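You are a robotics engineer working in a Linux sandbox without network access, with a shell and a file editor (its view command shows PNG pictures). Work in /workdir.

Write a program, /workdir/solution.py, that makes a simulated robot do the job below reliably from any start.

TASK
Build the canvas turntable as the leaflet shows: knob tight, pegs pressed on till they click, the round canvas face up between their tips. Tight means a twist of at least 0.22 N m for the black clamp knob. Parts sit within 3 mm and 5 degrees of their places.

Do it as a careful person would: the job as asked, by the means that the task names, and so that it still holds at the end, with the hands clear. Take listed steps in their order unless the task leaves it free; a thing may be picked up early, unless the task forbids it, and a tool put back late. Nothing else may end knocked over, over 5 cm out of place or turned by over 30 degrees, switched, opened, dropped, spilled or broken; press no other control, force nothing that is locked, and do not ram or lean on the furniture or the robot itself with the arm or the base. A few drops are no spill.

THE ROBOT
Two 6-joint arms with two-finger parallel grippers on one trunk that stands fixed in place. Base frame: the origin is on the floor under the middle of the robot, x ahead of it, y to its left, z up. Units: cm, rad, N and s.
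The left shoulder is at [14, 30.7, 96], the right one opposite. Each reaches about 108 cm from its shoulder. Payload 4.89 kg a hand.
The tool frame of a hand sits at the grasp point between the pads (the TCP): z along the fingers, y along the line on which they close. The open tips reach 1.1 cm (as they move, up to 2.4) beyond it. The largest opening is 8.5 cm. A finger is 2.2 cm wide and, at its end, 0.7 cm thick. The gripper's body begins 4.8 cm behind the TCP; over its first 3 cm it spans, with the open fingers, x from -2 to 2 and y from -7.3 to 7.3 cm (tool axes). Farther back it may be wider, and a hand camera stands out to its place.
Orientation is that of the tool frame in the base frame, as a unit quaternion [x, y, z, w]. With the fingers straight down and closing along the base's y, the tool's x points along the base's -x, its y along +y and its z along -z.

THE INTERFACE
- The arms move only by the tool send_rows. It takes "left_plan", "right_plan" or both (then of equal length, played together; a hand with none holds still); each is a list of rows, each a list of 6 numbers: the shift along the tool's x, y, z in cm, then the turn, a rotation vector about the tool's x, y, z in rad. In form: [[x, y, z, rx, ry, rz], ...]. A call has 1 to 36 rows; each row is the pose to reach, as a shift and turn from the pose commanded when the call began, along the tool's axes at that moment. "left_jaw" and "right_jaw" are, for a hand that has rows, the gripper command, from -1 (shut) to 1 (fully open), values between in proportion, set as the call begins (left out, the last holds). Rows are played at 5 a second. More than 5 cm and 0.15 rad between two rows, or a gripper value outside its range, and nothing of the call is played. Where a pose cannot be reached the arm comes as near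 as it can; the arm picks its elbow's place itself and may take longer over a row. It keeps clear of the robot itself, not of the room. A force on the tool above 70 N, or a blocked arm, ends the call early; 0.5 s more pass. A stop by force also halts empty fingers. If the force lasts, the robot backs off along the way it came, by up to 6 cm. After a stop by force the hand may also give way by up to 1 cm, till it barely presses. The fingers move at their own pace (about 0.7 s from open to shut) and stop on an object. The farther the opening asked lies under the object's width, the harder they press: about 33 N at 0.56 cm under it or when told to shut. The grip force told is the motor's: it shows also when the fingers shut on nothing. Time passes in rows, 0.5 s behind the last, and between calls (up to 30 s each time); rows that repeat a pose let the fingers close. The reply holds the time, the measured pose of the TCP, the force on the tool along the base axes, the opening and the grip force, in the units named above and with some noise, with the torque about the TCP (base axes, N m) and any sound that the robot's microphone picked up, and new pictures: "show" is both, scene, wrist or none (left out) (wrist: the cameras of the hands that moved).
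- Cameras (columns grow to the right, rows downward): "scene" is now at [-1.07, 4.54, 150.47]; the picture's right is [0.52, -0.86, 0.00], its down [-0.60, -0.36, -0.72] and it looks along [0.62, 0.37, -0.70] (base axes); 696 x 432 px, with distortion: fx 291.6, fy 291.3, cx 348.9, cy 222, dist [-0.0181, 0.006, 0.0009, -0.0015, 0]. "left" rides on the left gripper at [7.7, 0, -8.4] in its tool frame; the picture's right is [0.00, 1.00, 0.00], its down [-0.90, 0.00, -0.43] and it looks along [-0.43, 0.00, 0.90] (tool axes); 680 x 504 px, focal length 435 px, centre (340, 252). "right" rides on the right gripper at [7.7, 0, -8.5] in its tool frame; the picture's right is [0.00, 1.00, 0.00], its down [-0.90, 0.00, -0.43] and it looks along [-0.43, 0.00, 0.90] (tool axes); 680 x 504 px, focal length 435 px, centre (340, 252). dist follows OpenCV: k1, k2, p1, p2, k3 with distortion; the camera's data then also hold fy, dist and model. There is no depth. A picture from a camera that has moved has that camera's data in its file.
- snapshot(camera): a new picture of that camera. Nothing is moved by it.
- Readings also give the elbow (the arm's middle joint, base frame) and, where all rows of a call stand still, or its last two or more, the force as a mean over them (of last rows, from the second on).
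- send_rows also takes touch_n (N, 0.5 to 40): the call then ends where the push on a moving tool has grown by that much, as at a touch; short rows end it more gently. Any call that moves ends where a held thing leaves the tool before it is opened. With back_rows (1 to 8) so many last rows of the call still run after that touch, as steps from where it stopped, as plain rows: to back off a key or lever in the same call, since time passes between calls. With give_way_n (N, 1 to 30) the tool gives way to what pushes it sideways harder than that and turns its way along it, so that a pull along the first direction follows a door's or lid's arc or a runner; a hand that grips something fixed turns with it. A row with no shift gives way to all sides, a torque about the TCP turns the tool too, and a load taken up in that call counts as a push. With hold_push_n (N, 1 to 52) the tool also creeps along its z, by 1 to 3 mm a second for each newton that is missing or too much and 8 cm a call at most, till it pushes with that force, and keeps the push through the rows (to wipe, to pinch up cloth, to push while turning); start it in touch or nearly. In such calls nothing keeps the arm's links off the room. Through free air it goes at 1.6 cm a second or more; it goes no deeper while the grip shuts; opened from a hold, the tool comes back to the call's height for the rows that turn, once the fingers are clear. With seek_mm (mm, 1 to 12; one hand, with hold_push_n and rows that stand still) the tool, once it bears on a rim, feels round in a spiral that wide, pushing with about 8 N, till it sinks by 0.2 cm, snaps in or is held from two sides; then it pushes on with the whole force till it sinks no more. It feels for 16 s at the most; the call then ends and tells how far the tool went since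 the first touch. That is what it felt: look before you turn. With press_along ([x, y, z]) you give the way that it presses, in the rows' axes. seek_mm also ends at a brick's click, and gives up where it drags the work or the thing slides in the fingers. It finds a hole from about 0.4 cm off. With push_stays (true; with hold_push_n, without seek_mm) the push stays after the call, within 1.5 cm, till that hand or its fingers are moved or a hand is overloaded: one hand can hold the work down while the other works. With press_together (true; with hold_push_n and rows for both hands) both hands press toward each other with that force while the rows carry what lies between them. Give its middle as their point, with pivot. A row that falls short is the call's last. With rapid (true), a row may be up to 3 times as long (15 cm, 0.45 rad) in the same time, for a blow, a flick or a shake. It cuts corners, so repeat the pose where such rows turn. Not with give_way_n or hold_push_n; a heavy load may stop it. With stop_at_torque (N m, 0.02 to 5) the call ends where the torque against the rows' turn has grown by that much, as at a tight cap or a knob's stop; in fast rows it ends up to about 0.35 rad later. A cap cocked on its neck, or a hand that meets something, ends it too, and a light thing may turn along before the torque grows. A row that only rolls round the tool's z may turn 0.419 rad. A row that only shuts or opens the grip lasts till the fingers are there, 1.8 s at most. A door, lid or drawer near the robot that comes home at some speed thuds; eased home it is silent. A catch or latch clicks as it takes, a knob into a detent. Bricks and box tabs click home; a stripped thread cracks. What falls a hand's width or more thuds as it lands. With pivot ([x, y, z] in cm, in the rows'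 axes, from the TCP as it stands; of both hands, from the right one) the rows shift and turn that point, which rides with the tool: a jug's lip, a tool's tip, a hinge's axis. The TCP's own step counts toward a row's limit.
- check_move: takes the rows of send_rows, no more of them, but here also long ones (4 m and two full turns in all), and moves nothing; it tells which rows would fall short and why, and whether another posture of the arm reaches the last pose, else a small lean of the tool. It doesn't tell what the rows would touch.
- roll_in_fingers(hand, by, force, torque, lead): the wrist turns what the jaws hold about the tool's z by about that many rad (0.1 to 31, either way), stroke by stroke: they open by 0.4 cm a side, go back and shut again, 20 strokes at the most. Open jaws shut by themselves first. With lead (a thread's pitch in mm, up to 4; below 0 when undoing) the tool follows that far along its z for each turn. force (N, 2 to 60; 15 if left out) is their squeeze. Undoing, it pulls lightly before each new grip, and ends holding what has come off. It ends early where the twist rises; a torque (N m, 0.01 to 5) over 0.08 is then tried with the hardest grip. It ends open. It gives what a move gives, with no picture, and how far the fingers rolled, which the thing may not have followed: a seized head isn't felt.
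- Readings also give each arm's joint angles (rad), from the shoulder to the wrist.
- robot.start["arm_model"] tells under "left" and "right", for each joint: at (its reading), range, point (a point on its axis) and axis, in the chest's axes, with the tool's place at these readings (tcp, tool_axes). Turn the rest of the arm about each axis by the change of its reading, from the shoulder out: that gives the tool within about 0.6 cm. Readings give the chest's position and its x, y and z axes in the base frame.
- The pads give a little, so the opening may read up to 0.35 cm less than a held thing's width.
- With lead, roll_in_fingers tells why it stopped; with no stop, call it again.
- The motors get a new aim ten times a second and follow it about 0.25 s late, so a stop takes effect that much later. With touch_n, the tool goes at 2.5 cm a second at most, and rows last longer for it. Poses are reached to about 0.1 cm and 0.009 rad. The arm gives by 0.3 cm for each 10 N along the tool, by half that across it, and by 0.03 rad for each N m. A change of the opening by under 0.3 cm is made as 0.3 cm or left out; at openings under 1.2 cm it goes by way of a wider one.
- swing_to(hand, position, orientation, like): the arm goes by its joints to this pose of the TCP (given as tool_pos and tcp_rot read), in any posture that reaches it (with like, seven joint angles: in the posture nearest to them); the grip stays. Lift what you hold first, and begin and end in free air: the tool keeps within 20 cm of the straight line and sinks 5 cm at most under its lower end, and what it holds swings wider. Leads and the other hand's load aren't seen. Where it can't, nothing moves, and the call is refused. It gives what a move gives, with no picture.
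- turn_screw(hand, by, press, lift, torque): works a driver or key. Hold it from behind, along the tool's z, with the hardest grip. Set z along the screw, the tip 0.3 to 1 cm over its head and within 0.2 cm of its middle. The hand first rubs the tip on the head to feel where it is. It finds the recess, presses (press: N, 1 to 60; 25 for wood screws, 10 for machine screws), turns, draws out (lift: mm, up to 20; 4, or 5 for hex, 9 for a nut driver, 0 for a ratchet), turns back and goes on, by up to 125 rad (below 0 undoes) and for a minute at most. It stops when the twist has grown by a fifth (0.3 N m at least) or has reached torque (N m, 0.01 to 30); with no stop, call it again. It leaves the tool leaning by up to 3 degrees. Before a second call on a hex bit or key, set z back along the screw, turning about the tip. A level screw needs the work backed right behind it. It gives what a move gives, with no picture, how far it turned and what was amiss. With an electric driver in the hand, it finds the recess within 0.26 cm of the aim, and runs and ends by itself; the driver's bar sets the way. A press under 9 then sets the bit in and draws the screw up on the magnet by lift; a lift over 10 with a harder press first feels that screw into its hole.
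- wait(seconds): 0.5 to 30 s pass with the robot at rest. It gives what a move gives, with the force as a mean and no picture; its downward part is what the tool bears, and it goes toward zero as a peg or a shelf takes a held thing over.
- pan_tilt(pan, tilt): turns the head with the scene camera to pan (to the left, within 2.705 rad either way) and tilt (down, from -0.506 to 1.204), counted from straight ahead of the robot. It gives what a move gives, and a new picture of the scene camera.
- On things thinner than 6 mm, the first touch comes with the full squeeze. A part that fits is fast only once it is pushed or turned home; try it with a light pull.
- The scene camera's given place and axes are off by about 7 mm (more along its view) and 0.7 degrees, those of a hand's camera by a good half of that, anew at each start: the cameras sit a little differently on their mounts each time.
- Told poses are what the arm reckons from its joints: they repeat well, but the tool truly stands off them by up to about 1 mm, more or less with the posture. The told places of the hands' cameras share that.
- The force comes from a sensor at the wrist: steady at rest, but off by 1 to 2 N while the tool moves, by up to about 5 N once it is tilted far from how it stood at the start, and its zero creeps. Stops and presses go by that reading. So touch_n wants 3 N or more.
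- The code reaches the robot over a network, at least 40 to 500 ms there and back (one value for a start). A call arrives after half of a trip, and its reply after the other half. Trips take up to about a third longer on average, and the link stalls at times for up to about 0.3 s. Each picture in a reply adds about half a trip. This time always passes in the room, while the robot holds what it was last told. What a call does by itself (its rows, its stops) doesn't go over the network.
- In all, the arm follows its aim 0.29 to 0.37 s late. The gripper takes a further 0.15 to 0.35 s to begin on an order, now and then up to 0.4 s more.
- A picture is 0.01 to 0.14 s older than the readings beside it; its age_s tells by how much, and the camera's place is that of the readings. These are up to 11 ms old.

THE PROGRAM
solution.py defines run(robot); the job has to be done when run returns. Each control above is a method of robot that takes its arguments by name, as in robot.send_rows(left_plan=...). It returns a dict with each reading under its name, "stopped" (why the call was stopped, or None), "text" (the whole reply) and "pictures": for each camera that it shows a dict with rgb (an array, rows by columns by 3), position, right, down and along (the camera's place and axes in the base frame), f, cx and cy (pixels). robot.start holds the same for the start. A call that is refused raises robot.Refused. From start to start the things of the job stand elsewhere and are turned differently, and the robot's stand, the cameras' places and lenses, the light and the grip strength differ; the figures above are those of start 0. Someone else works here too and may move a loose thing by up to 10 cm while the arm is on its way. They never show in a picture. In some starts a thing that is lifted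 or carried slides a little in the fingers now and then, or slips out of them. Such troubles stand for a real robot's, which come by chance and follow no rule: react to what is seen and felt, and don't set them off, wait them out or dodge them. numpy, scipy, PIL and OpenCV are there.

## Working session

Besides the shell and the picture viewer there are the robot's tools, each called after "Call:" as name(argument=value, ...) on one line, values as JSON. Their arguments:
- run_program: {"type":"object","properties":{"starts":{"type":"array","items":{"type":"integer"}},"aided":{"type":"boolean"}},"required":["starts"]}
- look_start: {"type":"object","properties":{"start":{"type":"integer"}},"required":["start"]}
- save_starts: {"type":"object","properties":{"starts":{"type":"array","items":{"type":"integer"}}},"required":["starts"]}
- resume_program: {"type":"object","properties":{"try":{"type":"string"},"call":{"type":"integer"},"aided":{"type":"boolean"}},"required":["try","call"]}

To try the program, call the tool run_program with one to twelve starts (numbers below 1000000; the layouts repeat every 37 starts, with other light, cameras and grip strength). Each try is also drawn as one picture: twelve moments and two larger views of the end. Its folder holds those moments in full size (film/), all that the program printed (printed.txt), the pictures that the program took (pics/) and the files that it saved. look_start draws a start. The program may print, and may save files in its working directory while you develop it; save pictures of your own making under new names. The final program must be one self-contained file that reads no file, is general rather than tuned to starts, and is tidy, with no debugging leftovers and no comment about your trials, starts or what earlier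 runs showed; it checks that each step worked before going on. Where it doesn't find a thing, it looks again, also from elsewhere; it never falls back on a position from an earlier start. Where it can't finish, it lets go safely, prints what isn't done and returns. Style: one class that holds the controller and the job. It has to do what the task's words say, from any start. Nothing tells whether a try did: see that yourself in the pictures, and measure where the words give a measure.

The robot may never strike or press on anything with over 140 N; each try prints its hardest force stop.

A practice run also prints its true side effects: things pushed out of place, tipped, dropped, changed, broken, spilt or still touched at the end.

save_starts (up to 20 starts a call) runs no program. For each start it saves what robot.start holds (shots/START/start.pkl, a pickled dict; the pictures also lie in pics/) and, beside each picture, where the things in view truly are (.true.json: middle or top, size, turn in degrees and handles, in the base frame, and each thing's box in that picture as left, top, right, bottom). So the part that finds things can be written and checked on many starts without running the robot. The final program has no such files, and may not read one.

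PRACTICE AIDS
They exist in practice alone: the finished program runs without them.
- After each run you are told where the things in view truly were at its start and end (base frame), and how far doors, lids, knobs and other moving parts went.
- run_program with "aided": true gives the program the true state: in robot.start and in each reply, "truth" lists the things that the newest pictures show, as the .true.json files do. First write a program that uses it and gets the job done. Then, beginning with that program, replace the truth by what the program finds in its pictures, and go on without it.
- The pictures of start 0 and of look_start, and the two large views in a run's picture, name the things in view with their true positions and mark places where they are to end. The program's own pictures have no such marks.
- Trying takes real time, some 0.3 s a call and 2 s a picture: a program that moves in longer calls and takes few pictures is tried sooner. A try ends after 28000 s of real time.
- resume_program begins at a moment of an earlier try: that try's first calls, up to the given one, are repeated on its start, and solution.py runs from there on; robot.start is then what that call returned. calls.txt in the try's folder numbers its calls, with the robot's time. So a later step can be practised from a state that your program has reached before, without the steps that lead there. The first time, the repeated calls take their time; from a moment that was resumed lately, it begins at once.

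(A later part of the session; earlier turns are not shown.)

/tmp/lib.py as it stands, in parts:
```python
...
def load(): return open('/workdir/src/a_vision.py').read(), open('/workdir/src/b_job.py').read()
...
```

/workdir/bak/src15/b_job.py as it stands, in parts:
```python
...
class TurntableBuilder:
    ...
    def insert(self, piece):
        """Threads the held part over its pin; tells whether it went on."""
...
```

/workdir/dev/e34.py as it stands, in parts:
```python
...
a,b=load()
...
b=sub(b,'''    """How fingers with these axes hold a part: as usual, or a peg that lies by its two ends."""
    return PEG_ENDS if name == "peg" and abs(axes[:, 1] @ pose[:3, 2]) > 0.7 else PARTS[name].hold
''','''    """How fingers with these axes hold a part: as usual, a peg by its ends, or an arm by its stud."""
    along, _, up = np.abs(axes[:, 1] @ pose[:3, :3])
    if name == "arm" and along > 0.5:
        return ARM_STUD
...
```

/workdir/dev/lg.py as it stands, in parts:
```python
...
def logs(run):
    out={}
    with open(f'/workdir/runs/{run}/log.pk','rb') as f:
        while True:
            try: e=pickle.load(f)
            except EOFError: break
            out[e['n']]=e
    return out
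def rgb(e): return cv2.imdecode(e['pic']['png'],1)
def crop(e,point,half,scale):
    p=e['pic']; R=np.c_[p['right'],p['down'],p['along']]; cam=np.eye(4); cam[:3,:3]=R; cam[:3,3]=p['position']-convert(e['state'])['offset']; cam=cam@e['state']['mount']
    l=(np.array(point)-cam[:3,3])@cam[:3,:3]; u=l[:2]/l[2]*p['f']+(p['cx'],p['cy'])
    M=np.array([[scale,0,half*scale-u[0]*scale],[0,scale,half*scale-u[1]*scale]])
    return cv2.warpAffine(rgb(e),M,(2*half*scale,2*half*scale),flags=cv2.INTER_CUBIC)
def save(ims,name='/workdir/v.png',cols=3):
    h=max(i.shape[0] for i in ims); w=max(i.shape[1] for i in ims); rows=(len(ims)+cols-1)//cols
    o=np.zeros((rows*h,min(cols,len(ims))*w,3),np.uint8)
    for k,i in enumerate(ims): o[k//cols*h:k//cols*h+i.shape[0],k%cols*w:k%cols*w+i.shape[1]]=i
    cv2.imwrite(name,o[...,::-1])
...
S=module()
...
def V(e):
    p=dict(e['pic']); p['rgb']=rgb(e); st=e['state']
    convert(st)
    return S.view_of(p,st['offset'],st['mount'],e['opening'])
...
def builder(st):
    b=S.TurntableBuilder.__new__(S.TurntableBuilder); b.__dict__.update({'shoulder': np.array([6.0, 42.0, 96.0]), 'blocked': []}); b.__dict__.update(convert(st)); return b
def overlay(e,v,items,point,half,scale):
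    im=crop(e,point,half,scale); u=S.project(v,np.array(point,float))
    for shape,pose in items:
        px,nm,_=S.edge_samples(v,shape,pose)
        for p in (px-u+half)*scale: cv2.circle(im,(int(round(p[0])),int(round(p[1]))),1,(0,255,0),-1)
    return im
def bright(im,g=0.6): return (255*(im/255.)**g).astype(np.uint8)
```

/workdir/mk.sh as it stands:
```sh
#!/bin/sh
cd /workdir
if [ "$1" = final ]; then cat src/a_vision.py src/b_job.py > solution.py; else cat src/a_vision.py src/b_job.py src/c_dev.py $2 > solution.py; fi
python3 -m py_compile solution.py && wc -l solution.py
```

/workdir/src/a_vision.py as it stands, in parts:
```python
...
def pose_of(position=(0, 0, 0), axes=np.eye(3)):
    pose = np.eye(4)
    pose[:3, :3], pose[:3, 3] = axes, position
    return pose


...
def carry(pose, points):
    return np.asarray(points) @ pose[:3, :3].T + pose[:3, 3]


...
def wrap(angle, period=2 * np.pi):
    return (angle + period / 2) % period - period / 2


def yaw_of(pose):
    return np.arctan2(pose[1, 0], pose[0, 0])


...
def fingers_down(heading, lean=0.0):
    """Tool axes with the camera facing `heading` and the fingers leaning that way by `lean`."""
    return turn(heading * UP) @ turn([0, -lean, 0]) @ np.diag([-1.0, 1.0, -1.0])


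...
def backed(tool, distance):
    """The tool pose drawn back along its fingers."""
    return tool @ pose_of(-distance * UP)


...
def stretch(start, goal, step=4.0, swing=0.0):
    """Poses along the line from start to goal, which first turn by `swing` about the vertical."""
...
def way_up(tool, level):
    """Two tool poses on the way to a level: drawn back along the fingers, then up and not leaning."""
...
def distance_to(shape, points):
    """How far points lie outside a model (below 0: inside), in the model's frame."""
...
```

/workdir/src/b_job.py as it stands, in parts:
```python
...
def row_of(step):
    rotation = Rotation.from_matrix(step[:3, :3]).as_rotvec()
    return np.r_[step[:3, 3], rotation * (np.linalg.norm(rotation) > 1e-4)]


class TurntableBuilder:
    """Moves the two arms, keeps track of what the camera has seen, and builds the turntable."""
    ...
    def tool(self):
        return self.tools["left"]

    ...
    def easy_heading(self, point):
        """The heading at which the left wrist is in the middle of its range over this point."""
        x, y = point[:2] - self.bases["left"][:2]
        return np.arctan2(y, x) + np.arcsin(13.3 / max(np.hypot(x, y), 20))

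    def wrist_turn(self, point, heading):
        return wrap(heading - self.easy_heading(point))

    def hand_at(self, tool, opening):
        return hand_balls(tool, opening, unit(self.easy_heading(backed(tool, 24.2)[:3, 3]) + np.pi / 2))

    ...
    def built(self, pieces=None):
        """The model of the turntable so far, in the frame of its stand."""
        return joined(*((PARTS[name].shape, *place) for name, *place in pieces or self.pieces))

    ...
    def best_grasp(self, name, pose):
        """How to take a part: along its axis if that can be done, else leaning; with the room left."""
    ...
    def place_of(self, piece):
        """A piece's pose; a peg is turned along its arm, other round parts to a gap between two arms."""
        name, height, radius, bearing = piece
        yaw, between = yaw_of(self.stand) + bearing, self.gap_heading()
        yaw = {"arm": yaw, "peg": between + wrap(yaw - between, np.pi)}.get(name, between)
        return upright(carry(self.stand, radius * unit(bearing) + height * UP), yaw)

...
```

```bash
cd /workdir; grep -n "^#33[3-9]\|^#32[2-6]" runs/029_start108/trace.txt | cut -c1-330; cat dev/sh2.py; python3 - <<'EOF'
import sys; sys.path.insert(0,'/workdir/dev')
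from lg import *
L=logs('029_start108')
e=L[335]; b=builder(e['state'])
import pickle
st=pickle.load(open('runs/029_start108/state330.pkl','rb')); b=builder(st)
print(b.stand[:3,3],np.degrees(S.yaw_of(b.stand)),[ (p[:3,3],p[:3,2]) for p in b.loose['peg']], [(x[:3,3],x[:3,2]) for x in b.blocked])
p=b.loose['peg'][0]
g,room=b.best_grasp('peg',p); print(g,room)
print([(x['name'],x['centre']) for x in e['truth']])
EOF
```

```text
469:#322 t662.6 travel<grasp<add n29 {'left_jaw': -0.11} l[57.49, 38.0, 80.03] F[0.5, 0.4, 1.8] Mz-0.07 w3.85 j7 -1.34
470:#323 LOOK grasp<add<attempt
471:#324 t664.5 move<grasp<add n10 {'touch_n': 5} l[58.25, 37.36, 79.04] F[0.4, -1.9, 3.0] Mz-0.09 w3.85 j7 -1.316 stopped in row 5 (left hand): the force on the tool changed by as much as was asked; the commanded pose now li
472:#325 t665.9 move<grasp<add n3  l[58.24, 37.43, 79.12] F[0.1, -3.3, 3.7] Mz-0.1 w3.82 j7 -1.319
473:#326 t667.2 move<grasp<add n3  l[56.53, 38.5, 81.92] F[1.1, 0.2, 1.2] Mz-0.08 w3.85 j7 -1.365
485:#333 t688.2 travel<peer<settled n13  l[59.81, 36.34, 89.64] F[-0.3, -0.2, 0.0] Mz0.02 w3.85 j7 1.203
486:#334 LOOK peer<settled<find
488:#335 t694.1 travel<grasp<add n20 {'left_jaw': -0.11} l[57.33, 40.51, 79.96] F[-5.7, 11.8, 44.3] Mz0.5 w4.1 j7 1.581
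489:#336 t698.9 travel<grasp<add n22 {'left_jaw': -0.11} l[56.43, 41.47, 80.25] F[1.8, -1.7, 10.5] Mz-0.35 w3.85 j7 1.487 stops so far: 1, the hardest at 86 N stopped in row 21 (left hand): the force on the tool passed its limit at 86 N (the readings are from after the
490:#337 t700.3 move<grasp<add n3  l[54.73, 43.74, 82.13] F[3.1, 0.6, 3.6] Mz-0.36 w3.85 j7 1.346 stops so far: 1, the hardest at 86 N
492:#338 t706.3 travel<look_at_turntable<attempt n26  l[66.04, 52.24, 94.75] F[-0.9, 0.3, -0.2] Mz0.01 w3.85 j7 0.059 stops so far: 1, the hardest at 86 N
493:#339 LOOK look_at_turntable<attempt
import sys; sys.path.insert(0,'/workdir/dev')
from lg import *
ims=[]
for arg in sys.argv[1:]:
    run,ns=arg.split(':'); L=logs(run)
    for n in map(int,ns.split(',')):
        e=L[min((k for k in L if k>=n),default=max(L))]
        im=cv2.resize(bright(rgb(e),0.75),None,fx=0.62,fy=0.62,interpolation=cv2.INTER_AREA); cv2.putText(im,f"{run[-3:]} {e['n']} {e['where'][:22]}",(5,20),0,0.55,(0,255,0),2); ims.append(im)
save(ims,cols=4)Traceback (most recent call last):
  File "<stdin>", line 4, in <module>
KeyError: 335
```

```bash
cd /workdir; python3 - <<'EOF'
import sys; sys.path.insert(0,'/workdir/dev')
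from lg import *
import pickle
L=logs('029_start108')
st=pickle.load(open('runs/029_start108/state341.pkl','rb')); b=builder(st)
print(b.stand[:3,3],np.degrees(S.yaw_of(b.stand)),[ (p[:3,3],p[:3,2]) for p in b.loose['peg']])
for g in b.blocked:
    print(g[:3,3],'z',g[:3,2],'x',g[:3,0])
    things={'built':(b.built(), b.stand),'rack': (S.RACK, b.rack), 'bounds':(S.BOUNDS, b.rack)}
    for d in (0,2,3.5,5,7,8.5):
        balls=b.hand_at(S.backed(g,d),3.8)
        out=[]
        for k,(shape,pose) in things.items():
            r=S.distance_to(shape,S.carry(np.linalg.inv(pose),balls[:,:3]))-balls[:,3]; out.append((k,round(r.min(),2),int(r.argmin())))
        print(d,out)
e=L[334]; print([(x['name'],x['centre']) for x in e['truth']])
EOF
python3 dev/sh2.py 029_start108:319,323,332,339
```

```text
[63.57 50.96 74.  ] 18.342619574699 [(array([61.08, 34.97, 74.9 ]), array([-0.6 ,  0.8 ,  0.02]))]
[59.51 36.58 77.15] z [ 0.48 -0.29 -0.83] x [-0.4   0.77 -0.5 ]
0 [('built', np.float64(0.49), 59), ('rack', np.float64(16.05), 11), ('bounds', np.float64(6.41), 11)]
2 [('built', np.float64(-0.57), 59), ('rack', np.float64(17.11), 11), ('bounds', np.float64(8.06), 11)]
3.5 [('built', np.float64(-0.6), 49), ('rack', np.float64(17.92), 11), ('bounds', np.float64(9.39), 11)]
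5 [('built', np.float64(-0.64), 49), ('rack', np.float64(18.8), 11), ('bounds', np.float64(10.76), 11)]
7 [('built', np.float64(0.37), 49), ('rack', np.float64(20.09), 11), ('bounds', np.float64(12.63), 1)]
8.5 [('built', np.float64(1.02), 37), ('rack', np.float64(21.13), 11), ('bounds', np.float64(14.04), 1)]
[59.21 37.47 76.35] z [ 0.49 -0.65 -0.58] x [ 0.35 -0.47  0.81]
0 [('built', np.float64(-0.48), 61), ('rack', np.float64(16.44), 18), ('bounds', np.float64(6.78), 18)]
2 [('built', np.float64(-0.09), 56), ('rack', np.float64(17.69), 18), ('bounds', np.float64(8.62), 18)]
3.5 [('built', np.float64(-0.04), 48), ('rack', np.float64(18.67), 18), ('bounds', np.float64(10.03), 18)]
5 [('built', np.float64(-0.34), 46), ('rack', np.float64(19.68), 18), ('bounds', np.float64(11.46), 18)]
7 [('built', np.float64(-0.03), 38), ('rack', np.float64(21.09), 18), ('bounds', np.float64(13.38), 18)]
8.5 [('built', np.float64(0.19), 40), ('rack', np.float64(22.2), 18), ('bounds', np.float64(14.84), 18)]
[('turntable foot', [63.7, 51.0, 77.2]), ('ball bearing', [63.8, 51.0, 77.9]), ('aluminium platter', [63.7, 51.0, 81.4]), ('purple turntable arm', [69.1, 49.1, 82.1]), ('purple turntable arm', [58.4, 52.9, 82.1]), ('purple turntable arm', [61.9, 45.7, 82.1]), ('purple turntable arm', [65.6, 56.4, 82.1]), ('yellow clamp ring', [63.7, 51.0, 82.6]), ('round blank canvas', [86.9, 35.8, 79.7]), ('black clamp knob', [63.7, 51.0, 84.1]), ('orange canvas peg', [59.7, 36.7, 75.2]), ('orange canvas peg', [66.4, 58.8, 84.4]), ('orange canvas peg', [55.9, 53.7, 84.4]), ('orange canvas peg', [61.2, 43.2, 84.4]), ('canvas board', [81.9, 30.2, 76.4]), ('arm board', [43.9, 70.1, 75.4])]
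```

View /workdir/v.png

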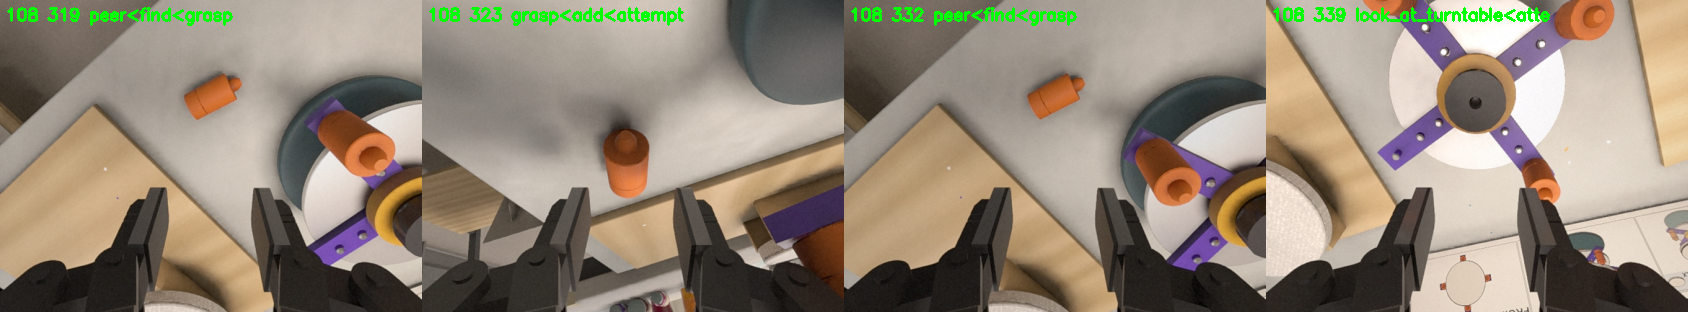

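```bash
cd /workdir; python3 - <<'EOF'
import sys; sys.path.insert(0,'/workdir/dev')
from lg import *
ims=[]
L=logs('029_start103')
print([(n,L[n]['where'][:12]) for n in L if 236<n<372])
for n in [k for k in L if k>=239][:1]+[k for k in L if k>=286][:2]+[k for k in L if k>=366][:1]:
    im=cv2.resize(bright(rgb(L[n]),0.75),None,fx=0.6,fy=0.6,interpolation=cv2.INTER_AREA); cv2.putText(im,str(n),(5,20),0,0.6,(0,255,0),2); ims.append(im)
L=logs('029_start104')
for n in (183,185,200,204):
    ims.append(bright(crop(L[n],(69.1,41.4,75 if n<204 else 78.9),100,2),0.6)[:302])
save(ims,cols=4)
EOF
```

```text
[(237, 'look_at_turn'), (239, 'overlook<fin'), (241, 'peer<find<gr'), (243, 'overlook<fin'), (245, 'peer<find<gr'), (247, 'peer<find<gr'), (249, 'peer<find<gr'), (251, 'overlook<fin'), (253, 'peer<find<gr'), (255, 'look_at_turn'), (257, 'peer<find<gr'), (259, 'overlook<fin'), (261, 'peer<find<gr'), (263, 'peer<find<gr'), (265, 'peer<find<gr'), (267, 'overlook<fin'), (269, 'peer<find<gr'), (271, 'look_at_turn'), (273, 'peer<find<gr'), (275, 'overlook<fin'), (277, 'peer<find<gr'), (279, 'peer<find<gr'), (281, 'peer<find<gr'), (283, 'overlook<fin'), (285, 'overlook<fin'), (287, 'peer<find<gr'), (289, 'peer<settled'), (291, 'grasp<add<at'), (293, 'look_at_turn'), (295, 'peer<find<gr'), (297, 'peer<settled'), (299, 'grasp<add<at'), (301, 'look_at_turn'), (303, 'peer<find<gr'), (305, 'peer<settled'), (307, 'grasp<add<at'), (309, 'look_at_turn'), (311, 'peer<find<gr'), (313, 'peer<settled'), (315, 'grasp<add<at'), (317, 'look_at_turn'), (319, 'peer<find<gr'), (321, 'peer<find<gr'), (323, 'overlook<fin'), (325, 'peer<find<gr'), (327, 'peer<find<gr'), (329, 'overlook<fin'), (331, 'overlook<fin'), (333, 'overlook<fin'), (335, 'peer<find<gr'), (337, 'peer<settled'), (341, 'look_at_turn'),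 (343, 'peer<find<gr'), (345, 'peer<find<gr'), (347, 'peer<find<gr'), (349, 'overlook<fin'), (351, 'overlook<fin'), (353, 'overlook<fin'), (355, 'peer<find<gr'), (357, 'peer<find<gr'), (359, 'look_at_turn'), (361, 'peer<find<gr'), (363, 'overlook<fin'), (365, 'peer<find<gr'), (367, 'peer<settled'), (369, 'grasp<add<at')]
```

View /workdir/v.png

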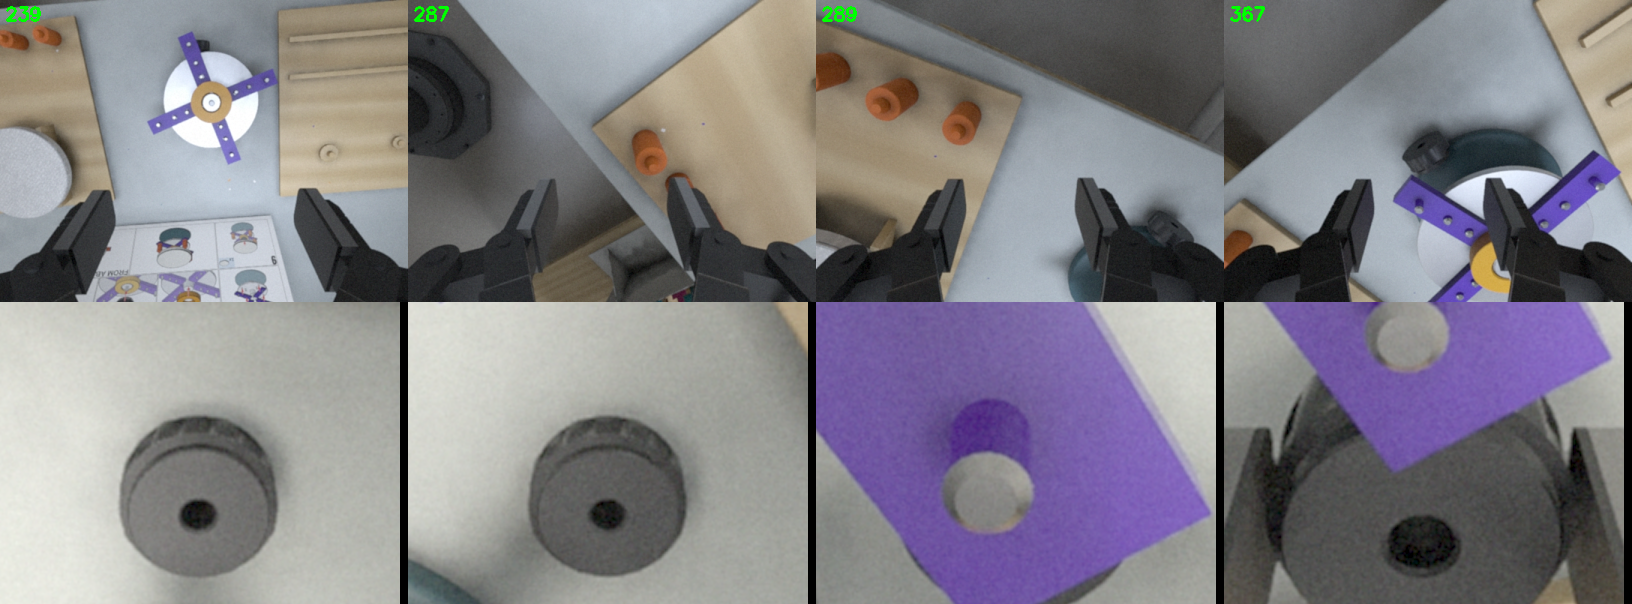

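```bash
cd /workdir; cat > dev/p40.py <<'EOF'


def run(robot):
    b = TurntableBuilder(robot)
    import time
    def way(goal):
        start = b.tool; level = 90
        joints = b.reading["left_joint angles"]
        now = joints[6] - joints[0]
        now += wrap(yaw_of(start) + np.pi - now)
        then = b.easy_heading(goal[:3, 3]) + b.wrist_turn(goal[:3, 3], yaw_of(goal) + np.pi)
        (out, up), (near, over) = way_up(start, level), way_up(goal, level)
        return (stretch(start, out, 3) + stretch(out, up, 3) + stretch(up, over, 4, then - now)
                + stretch(over, near, 3) + stretch(near, goal, 3) + [goal] * 2)
    first = True
    for point in ((41.5, 69.4, 80), (50, 45, 77), (62, 33, 77), (75, 55, 77)):
        for lean in (1.2, 1.0, 0.6, -0.6, -1.0):
            line = ''
            for h in np.arange(-3, 3.1, 0.5):
                goal = pose_of(point, fingers_down(b.easy_heading(np.array(point)) + h, lean))
                back = np.linalg.inv(b.tool)
                rows = [[float(x) for x in row_of(back @ p)] for p in way(goal)[::-3][::-1]]
                t = time.time()
                try:
                    r = robot.check_move(left_plan=rows)
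                except robot.Refused as e:
                    line += ' REF'; print(e); continue
                txt = r['text']
                if first or (len(txt) > 120 and STATE.get('k', 0) < 3):
                    print({k: v for k, v in r.items() if k != 'pictures'}, round(time.time() - t, 2)); first = False; STATE['k'] = STATE.get('k', 0) + 1
                w = np.linalg.norm(b.hand_at(goal, 0)[-1, :3] - b.shoulder)
                line += f" {'B' if 'body' in txt else 'x' if 'short' in txt and 'no row' not in txt else '.'}{w:.0f}"
            print(point, lean, line)
EOF
./mk.sh dev dev/p40.py
```

```text
1915 solution.py
```

Call:
run_program(starts=[101], aided=true)

```text
start 101: the program ran to its end; ended at 41 s after 260 calls; force stops 0; side effects: none; picture: runs/030_start101/film.png
truly, at the start (base frame, cm): turntable foot middle [61.1, 53.8, 77.2], turned -81.0 degrees; ball bearing middle [72.7, 32.4, 75.4], turned -44.0 degrees; aluminium platter middle [50.9, 73.5, 78.7], turned -25.0 degrees; purple turntable arm middle [34.9, 66.2, 76.6], turned -135.0 degrees; purple turntable arm middle [38.7, 62.4, 76.6], turned -135.0 degrees; purple turntable arm middle [42.5, 58.6, 76.6], turned 45.0 degrees; yellow clamp ring middle [78.3, 27.0, 75.5], turned -44.0 degrees; round blank canvas middle [88.2, 35.4, 79.7], turned -44.0 degrees; black clamp knob middle [84.5, 20.9, 75.8], turned -44.0 degrees; orange canvas peg middle [68.1, 26.4, 77.2], turned -44.0 degrees; orange canvas peg middle [72.0, 22.6, 77.2], turned -44.0 degrees; orange canvas peg middle [75.8, 18.9, 77.2], turned -44.0 degrees; orange canvas peg middle [79.7, 15.1, 77.2], turned -44.0 degrees; arm board middle [42.8, 70.3, 75.4], turned -45.0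 degrees
truly, at the end (base frame, cm): turntable foot middle [61.1, 53.8, 77.2], turned -81.0 degrees; ball bearing middle [72.7, 32.4, 75.4], turned -44.0 degrees; aluminium platter middle [50.9, 73.5, 78.7], turned -25.0 degrees; purple turntable arm middle [34.9, 66.2, 76.6], turned -135.0 degrees; purple turntable arm middle [38.7, 62.4, 76.6], turned -135.0 degrees; purple turntable arm middle [42.5, 58.6, 76.6], turned 45.0 degrees; yellow clamp ring middle [78.3, 27.0, 75.5], turned -44.0 degrees; round blank canvas middle [88.2, 35.4, 79.7], turned -44.0 degrees; black clamp knob middle [84.5, 20.9, 75.8], turned -44.0 degrees; orange canvas peg middle [68.1, 26.4, 77.2], turned -44.0 degrees; orange canvas peg middle [72.0, 22.6, 77.2], turned -44.0 degrees; orange canvas peg middle [75.8, 18.9, 77.2], turned -44.0 degrees; orange canvas peg middle [79.7, 15.1, 77.2], turned -44.0 degrees; arm board middle [42.8, 70.3, 75.4], turned -45.0 degrees
8.3, 27.0, 75.5], 'size': [5.8, 5.8, 1.2], 'yaw': -44.0, 'tilt': 0, 'foot_top_z': [74.9, 76.1]}, {'name': 'round blank canvas', 'centre': [88.2, 35.4, 79.7], 'size': [15.2, 15.2, 1.6], 'yaw': -44.0, 'tilt': 0, 'foot_top_z': [78.9, 80.5]}, {'name': 'black clamp knob', 'centre': [84.5, 20.9, 75.8], 'size': [4.2, 4.2, 1.8], 'yaw': -44.0, 'tilt': 0, 'foot_top_z': [74.9, 76.7]}, {'name': 'orange canvas peg', 'centre': [68.1, 26.4, 77.2], 'size': [2.4, 2.4, 4.7], 'yaw': -44.0, 'tilt': 0, 'foot_top_z': [74.9, 79.6]}, {'name': 'orange canvas peg', 'centre': [72.0, 22.6, 77.2], 'size': [2.4, 2.4, 4.7], 'yaw': -44.0, 'tilt': 0, 'foot_top_z': [74.9, 79.6]}, {'name': 'orange canvas peg', 'centre': [75.8, 18.9, 77.2], 'size': [2.4, 2.4, 4.7], 'yaw': -44.0, 'tilt': 0, 'foot_top_z': [74.9, 79.6]}, {'name': 'orange canvas peg', 'centre':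 [79.7, 15.1, 77.2], 'size': [2.4, 2.4, 4.7], 'yaw': -44.0, 'tilt': 0, 'foot_top_z': [74.9, 79.6]}, {'name': 'arm board', 'centre': [42.8, 70.3, 75.4], 'size': [24.0, 32.0, 2.9], 'yaw': -45.0, 'tilt': 0, 'foot_top_z': [74.0, 76.9]}]} 0.23
(41.5, 69.4, 80) 1.2  x61 .56 .46 .34 .19 B20 B23 .30 B34 .46 .56 x61 x62
(41.5, 69.4, 80) 1.0  .57 .52 .43 .31 .19 B17 B20 .26 .32 .43 .52 x57 x58
(41.5, 69.4, 80) 0.6  .49 .45 .38 .30 .23 .20 .21 .25 .31 .38 .45 x49 x50
(41.5, 69.4, 80) -0.6  .22 .27 .33 .40 .46 .49 .49 .46 .40 .33 .25 x20 x20
(41.5, 69.4, 80) -1.0  B22 .28 .35 .46 .54 .58 .58 .54 .46 .35 .22 x17 x19
(50, 45, 77) 1.2  x60 .55 .46 .33 .19 B22 B25 .31 B34 .45 .55 .61 x61
(50, 45, 77) 1.0  .56 .51 .42 .31 .19 B18 B22 .27 .32 .42 .51 .57 x58
(50, 45, 77) 0.6  .47 .43 .37 .29 .22 .19 .21 .25 .31 .37 .44 .47 x48
(50, 45, 77) -0.6  .22 .26 .33 .39 .45 .48 .48 .45 .39 .31 .24 .20 x20
(50, 45, 77) -1.0  B23 .28 .35 .45 .53 .57 .57 .53 .45 .34 .22 B18 x20
(62, 33, 77) 1.2  x73 .68 .59 .45 .34 .34 .35 .41 B45 .55 .67 .73 .74
(62, 33, 77) 1.0  .69 .64 .55 .43 .34 .31 .33 .38 .43 .53 .63 .69 .70
(62, 33, 77) 0.6  .60 .57 .50 .43 .36 .33 .34 .37 .42 .49 .56 .60 .61
(62, 33, 77) -0.6  .34 .38 .44 .51 .57 .61 .61 .58 .52 .45 .38 .34 .33
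(62, 33, 77) -1.0  .34 .39 .45 .56 .65 .70 .70 .66 .58 .47 .36 .32 .32
(75, 55, 77) 1.2  x87 x82 .72 .59 .49 .47 .47 .52 B58 .67 .79 x86 x88
(75, 55, 77) 1.0  x83 .78 .69 .57 .48 .45 .45 .50 .56 .65 .75 x82 x84
(75, 55, 77) 0.6  .74 .71 .64 .57 .50 .47 .47 .50 .55 .62 .69 .73 x75
(75, 55, 77) -0.6  .48 .52 .57 .64 .70 .74 .75 .72 .66 .59 .52 .48 x47
(75, 55, 77) -1.0  .46 .52 .58 .68 .78 x83 x84 .80 .72 .61 .50 .46 x45
```

```bash
cd /workdir; cp bak/solution27.py solution.py; python3 - <<'EOF'
import re
for l in open('runs/030_start101/printed.txt'):
    if l.startswith('{'): print(re.sub(r"'truth': .*\]\}\]","",l)[:700])
EOF
grep -h "^#14[5-8] " runs/029_start101/trace.txt | cut -c1-300; grep -n "" runs/029_start101/calls.txt | sed -n 145,147p | cut -c1-400
```

```text
{'stopped': None, 'text': 'left hand would fall short: row 9, 10 (row 9: joint 6 at its end (1 is at the shoulder); short by 0.6 cm and 0.07 rad; another posture of the arm reaches the last pose)', 'left hand would fall short': 'row 9, 10 (row 9: joint 6 at its end (1 is at the shoulder); short by 0.6 cm and 0.07 rad; another posture of the arm reaches the last pose)', } 0.22

{'stopped': None, 'text': "left hand would fall short: row 5, 6, 7 (row 5: the arm would meet the robot's body; short by 2.2 cm and 0.314 rad; another posture of the arm reaches the last pose)", 'left hand would fall short': "row 5, 6, 7 (row 5: the arm would meet the robot's body; short by 2.2 cm and 0.314 rad; another posture of the arm reaches the last pose)", } 0.21

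{'stopped': None, 'text': "left hand would fall short: row 5, 6, 7 (row 5: the arm would meet the robot's body; short by 1.6 cm and 0.244 rad; no clear posture reaches the last pose from here; it does with the tool turned by [-0.052, -0.07, -0.244] rad about the base axes)", 'left hand would fall short': "row 5, 6, 7 (row 5: the arm would meet the robot's body; short by 1.6 cm and 0.244 rad; no clear posture reaches the last pose from here; it does with the tool turned by [-0.052, -0.07, -0.244] rad about the base axes)", } 0.23

#145 t334.3 travel<set_down<add n30  l[41.51, 69.37, 83.97] F[-1.9, 1.7, -0.5] Mz-0.28 w2.19 j7 0.087
#146 t336.9 move<set_down<add n14 {'touch_n': 4} l[41.55, 69.39, 81.93] F[-1.6, 1.8, -0.2] Mz-0.26 w2.19 j7 0.087 left hand out of reach, approached as far as the arm can: row 9 (row 9: the arm would meet the robot's body; s
#147 t338.3 set_opening<release<set_down n1 {'left_jaw': -0.15} l[41.54, 69.39, 81.92] F[-2.0, 2.3, 0.0] Mz-0.33 w3.59 j7 0.087
#148 t339.9 move<set_down<add n6  l[40.11, 66.86, 83.82] F[-1.0, 2.3, -0.5] Mz-0.23 w3.59 j7 0.101 left hand out of reach, approached as far as the arm can: row 4 (row 4: the arm would meet the robot's body; s
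145:145 334.3 s send_rows
146:146 336.9 s send_rows
147:147 338.3 s send_rows
```

```bash
cd /workdir; grep -h "^#35[1-5] " runs/029_start110/trace.txt | cut -c1-300;  python3 - <<'EOF'
import sys; sys.path.insert(0,'/workdir/dev')
from lg import *
L=logs('029_start110'); e=L[353]; b=builder(e['state']); print(np.degrees(S.yaw_of(b.tool)), b.tool[:3,3], [(p[:3,3],p[:3,2]) for p in b.loose['peg']])
EOF
```

```text
#351 t848.1 travel<peer<find n23 {'left_jaw': -0.11} l[72.75, 58.03, 94.05] F[0.0, -1.0, -0.4] Mz0.02 w3.81 j7 -2.58
#352 t850.7 travel<peer<find n7 {'left_jaw': -0.11} l[75.52, 57.81, 90.12] F[-0.4, -0.6, -0.2] Mz0.0 w3.81 j7 -3.058
#353 LOOK peer<find<grasp
#354 t858.0 travel<peer<find n23 {'left_jaw': -0.11} l[72.63, 58.77, 93.93] F[0.2, -1.0, -0.2] Mz0.01 w3.81 j7 -0.154
28.35076394818192 [75.52 57.81 90.12] [(array([75.81, 19.46, 74.83]), array([0., 0., 1.])), (array([79.8 , 15.93, 74.83]), array([0., 0., 1.])), (array([71.41, 56.66, 80.3 ]), array([ 0.94,  0.15, -0.3 ]))]
```

```bash
cd /workdir; python3 - <<'EOF'
import sys; sys.path.insert(0,'/workdir/dev')
from lg import *
L=logs('029_start110'); ims=[]
for n in (346,348,350,353):
    e=L[n]; b=builder(e['state']); v=V(e)
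    print(n,b.stand[:3,3],np.degrees(S.yaw_of(b.stand)),[b.place_of(p)[:3,3] for p in b.pieces if p[0]=='peg'],[(x['centre']) for x in e['truth'] if x['name'].endswith('peg')])
    ims.append(overlay(e,v,[(b.built(),b.stand)],b.stand[:3,3]+(0,0,8),200,1))
save(ims,cols=4)
EOF
```

```text
346 [64.03 52.12 74.  ] 9.965749589754305 [array([68.8 , 58.92, 82.  ])] [[71.0, 56.8, 84.4], [60.8, 61.6, 75.2], [75.8, 19.5, 77.2], [79.9, 16.0, 77.2]]
348 [64.05 52.21 74.  ] 167.9102592225002 [array([57.09, 47.7 , 82.  ])] [[71.0, 56.8, 84.4], [60.8, 61.6, 75.2], [75.8, 19.5, 77.2], [79.9, 16.0, 77.2]]
350 [64.05 52.19 74.  ] 167.8974981582763 [array([57.09, 47.68, 82.  ])] [[71.0, 56.8, 84.4], [60.8, 61.6, 75.2], [75.8, 19.5, 77.2], [79.9, 16.0, 77.2]]
353 [64.05 52.19 74.  ] 167.8974981582763 [array([57.09, 47.68, 82.  ])] [[71.0, 56.8, 84.4], [60.8, 61.6, 75.2], [75.8, 19.5, 77.2], [79.9, 16.0, 77.2]]
```

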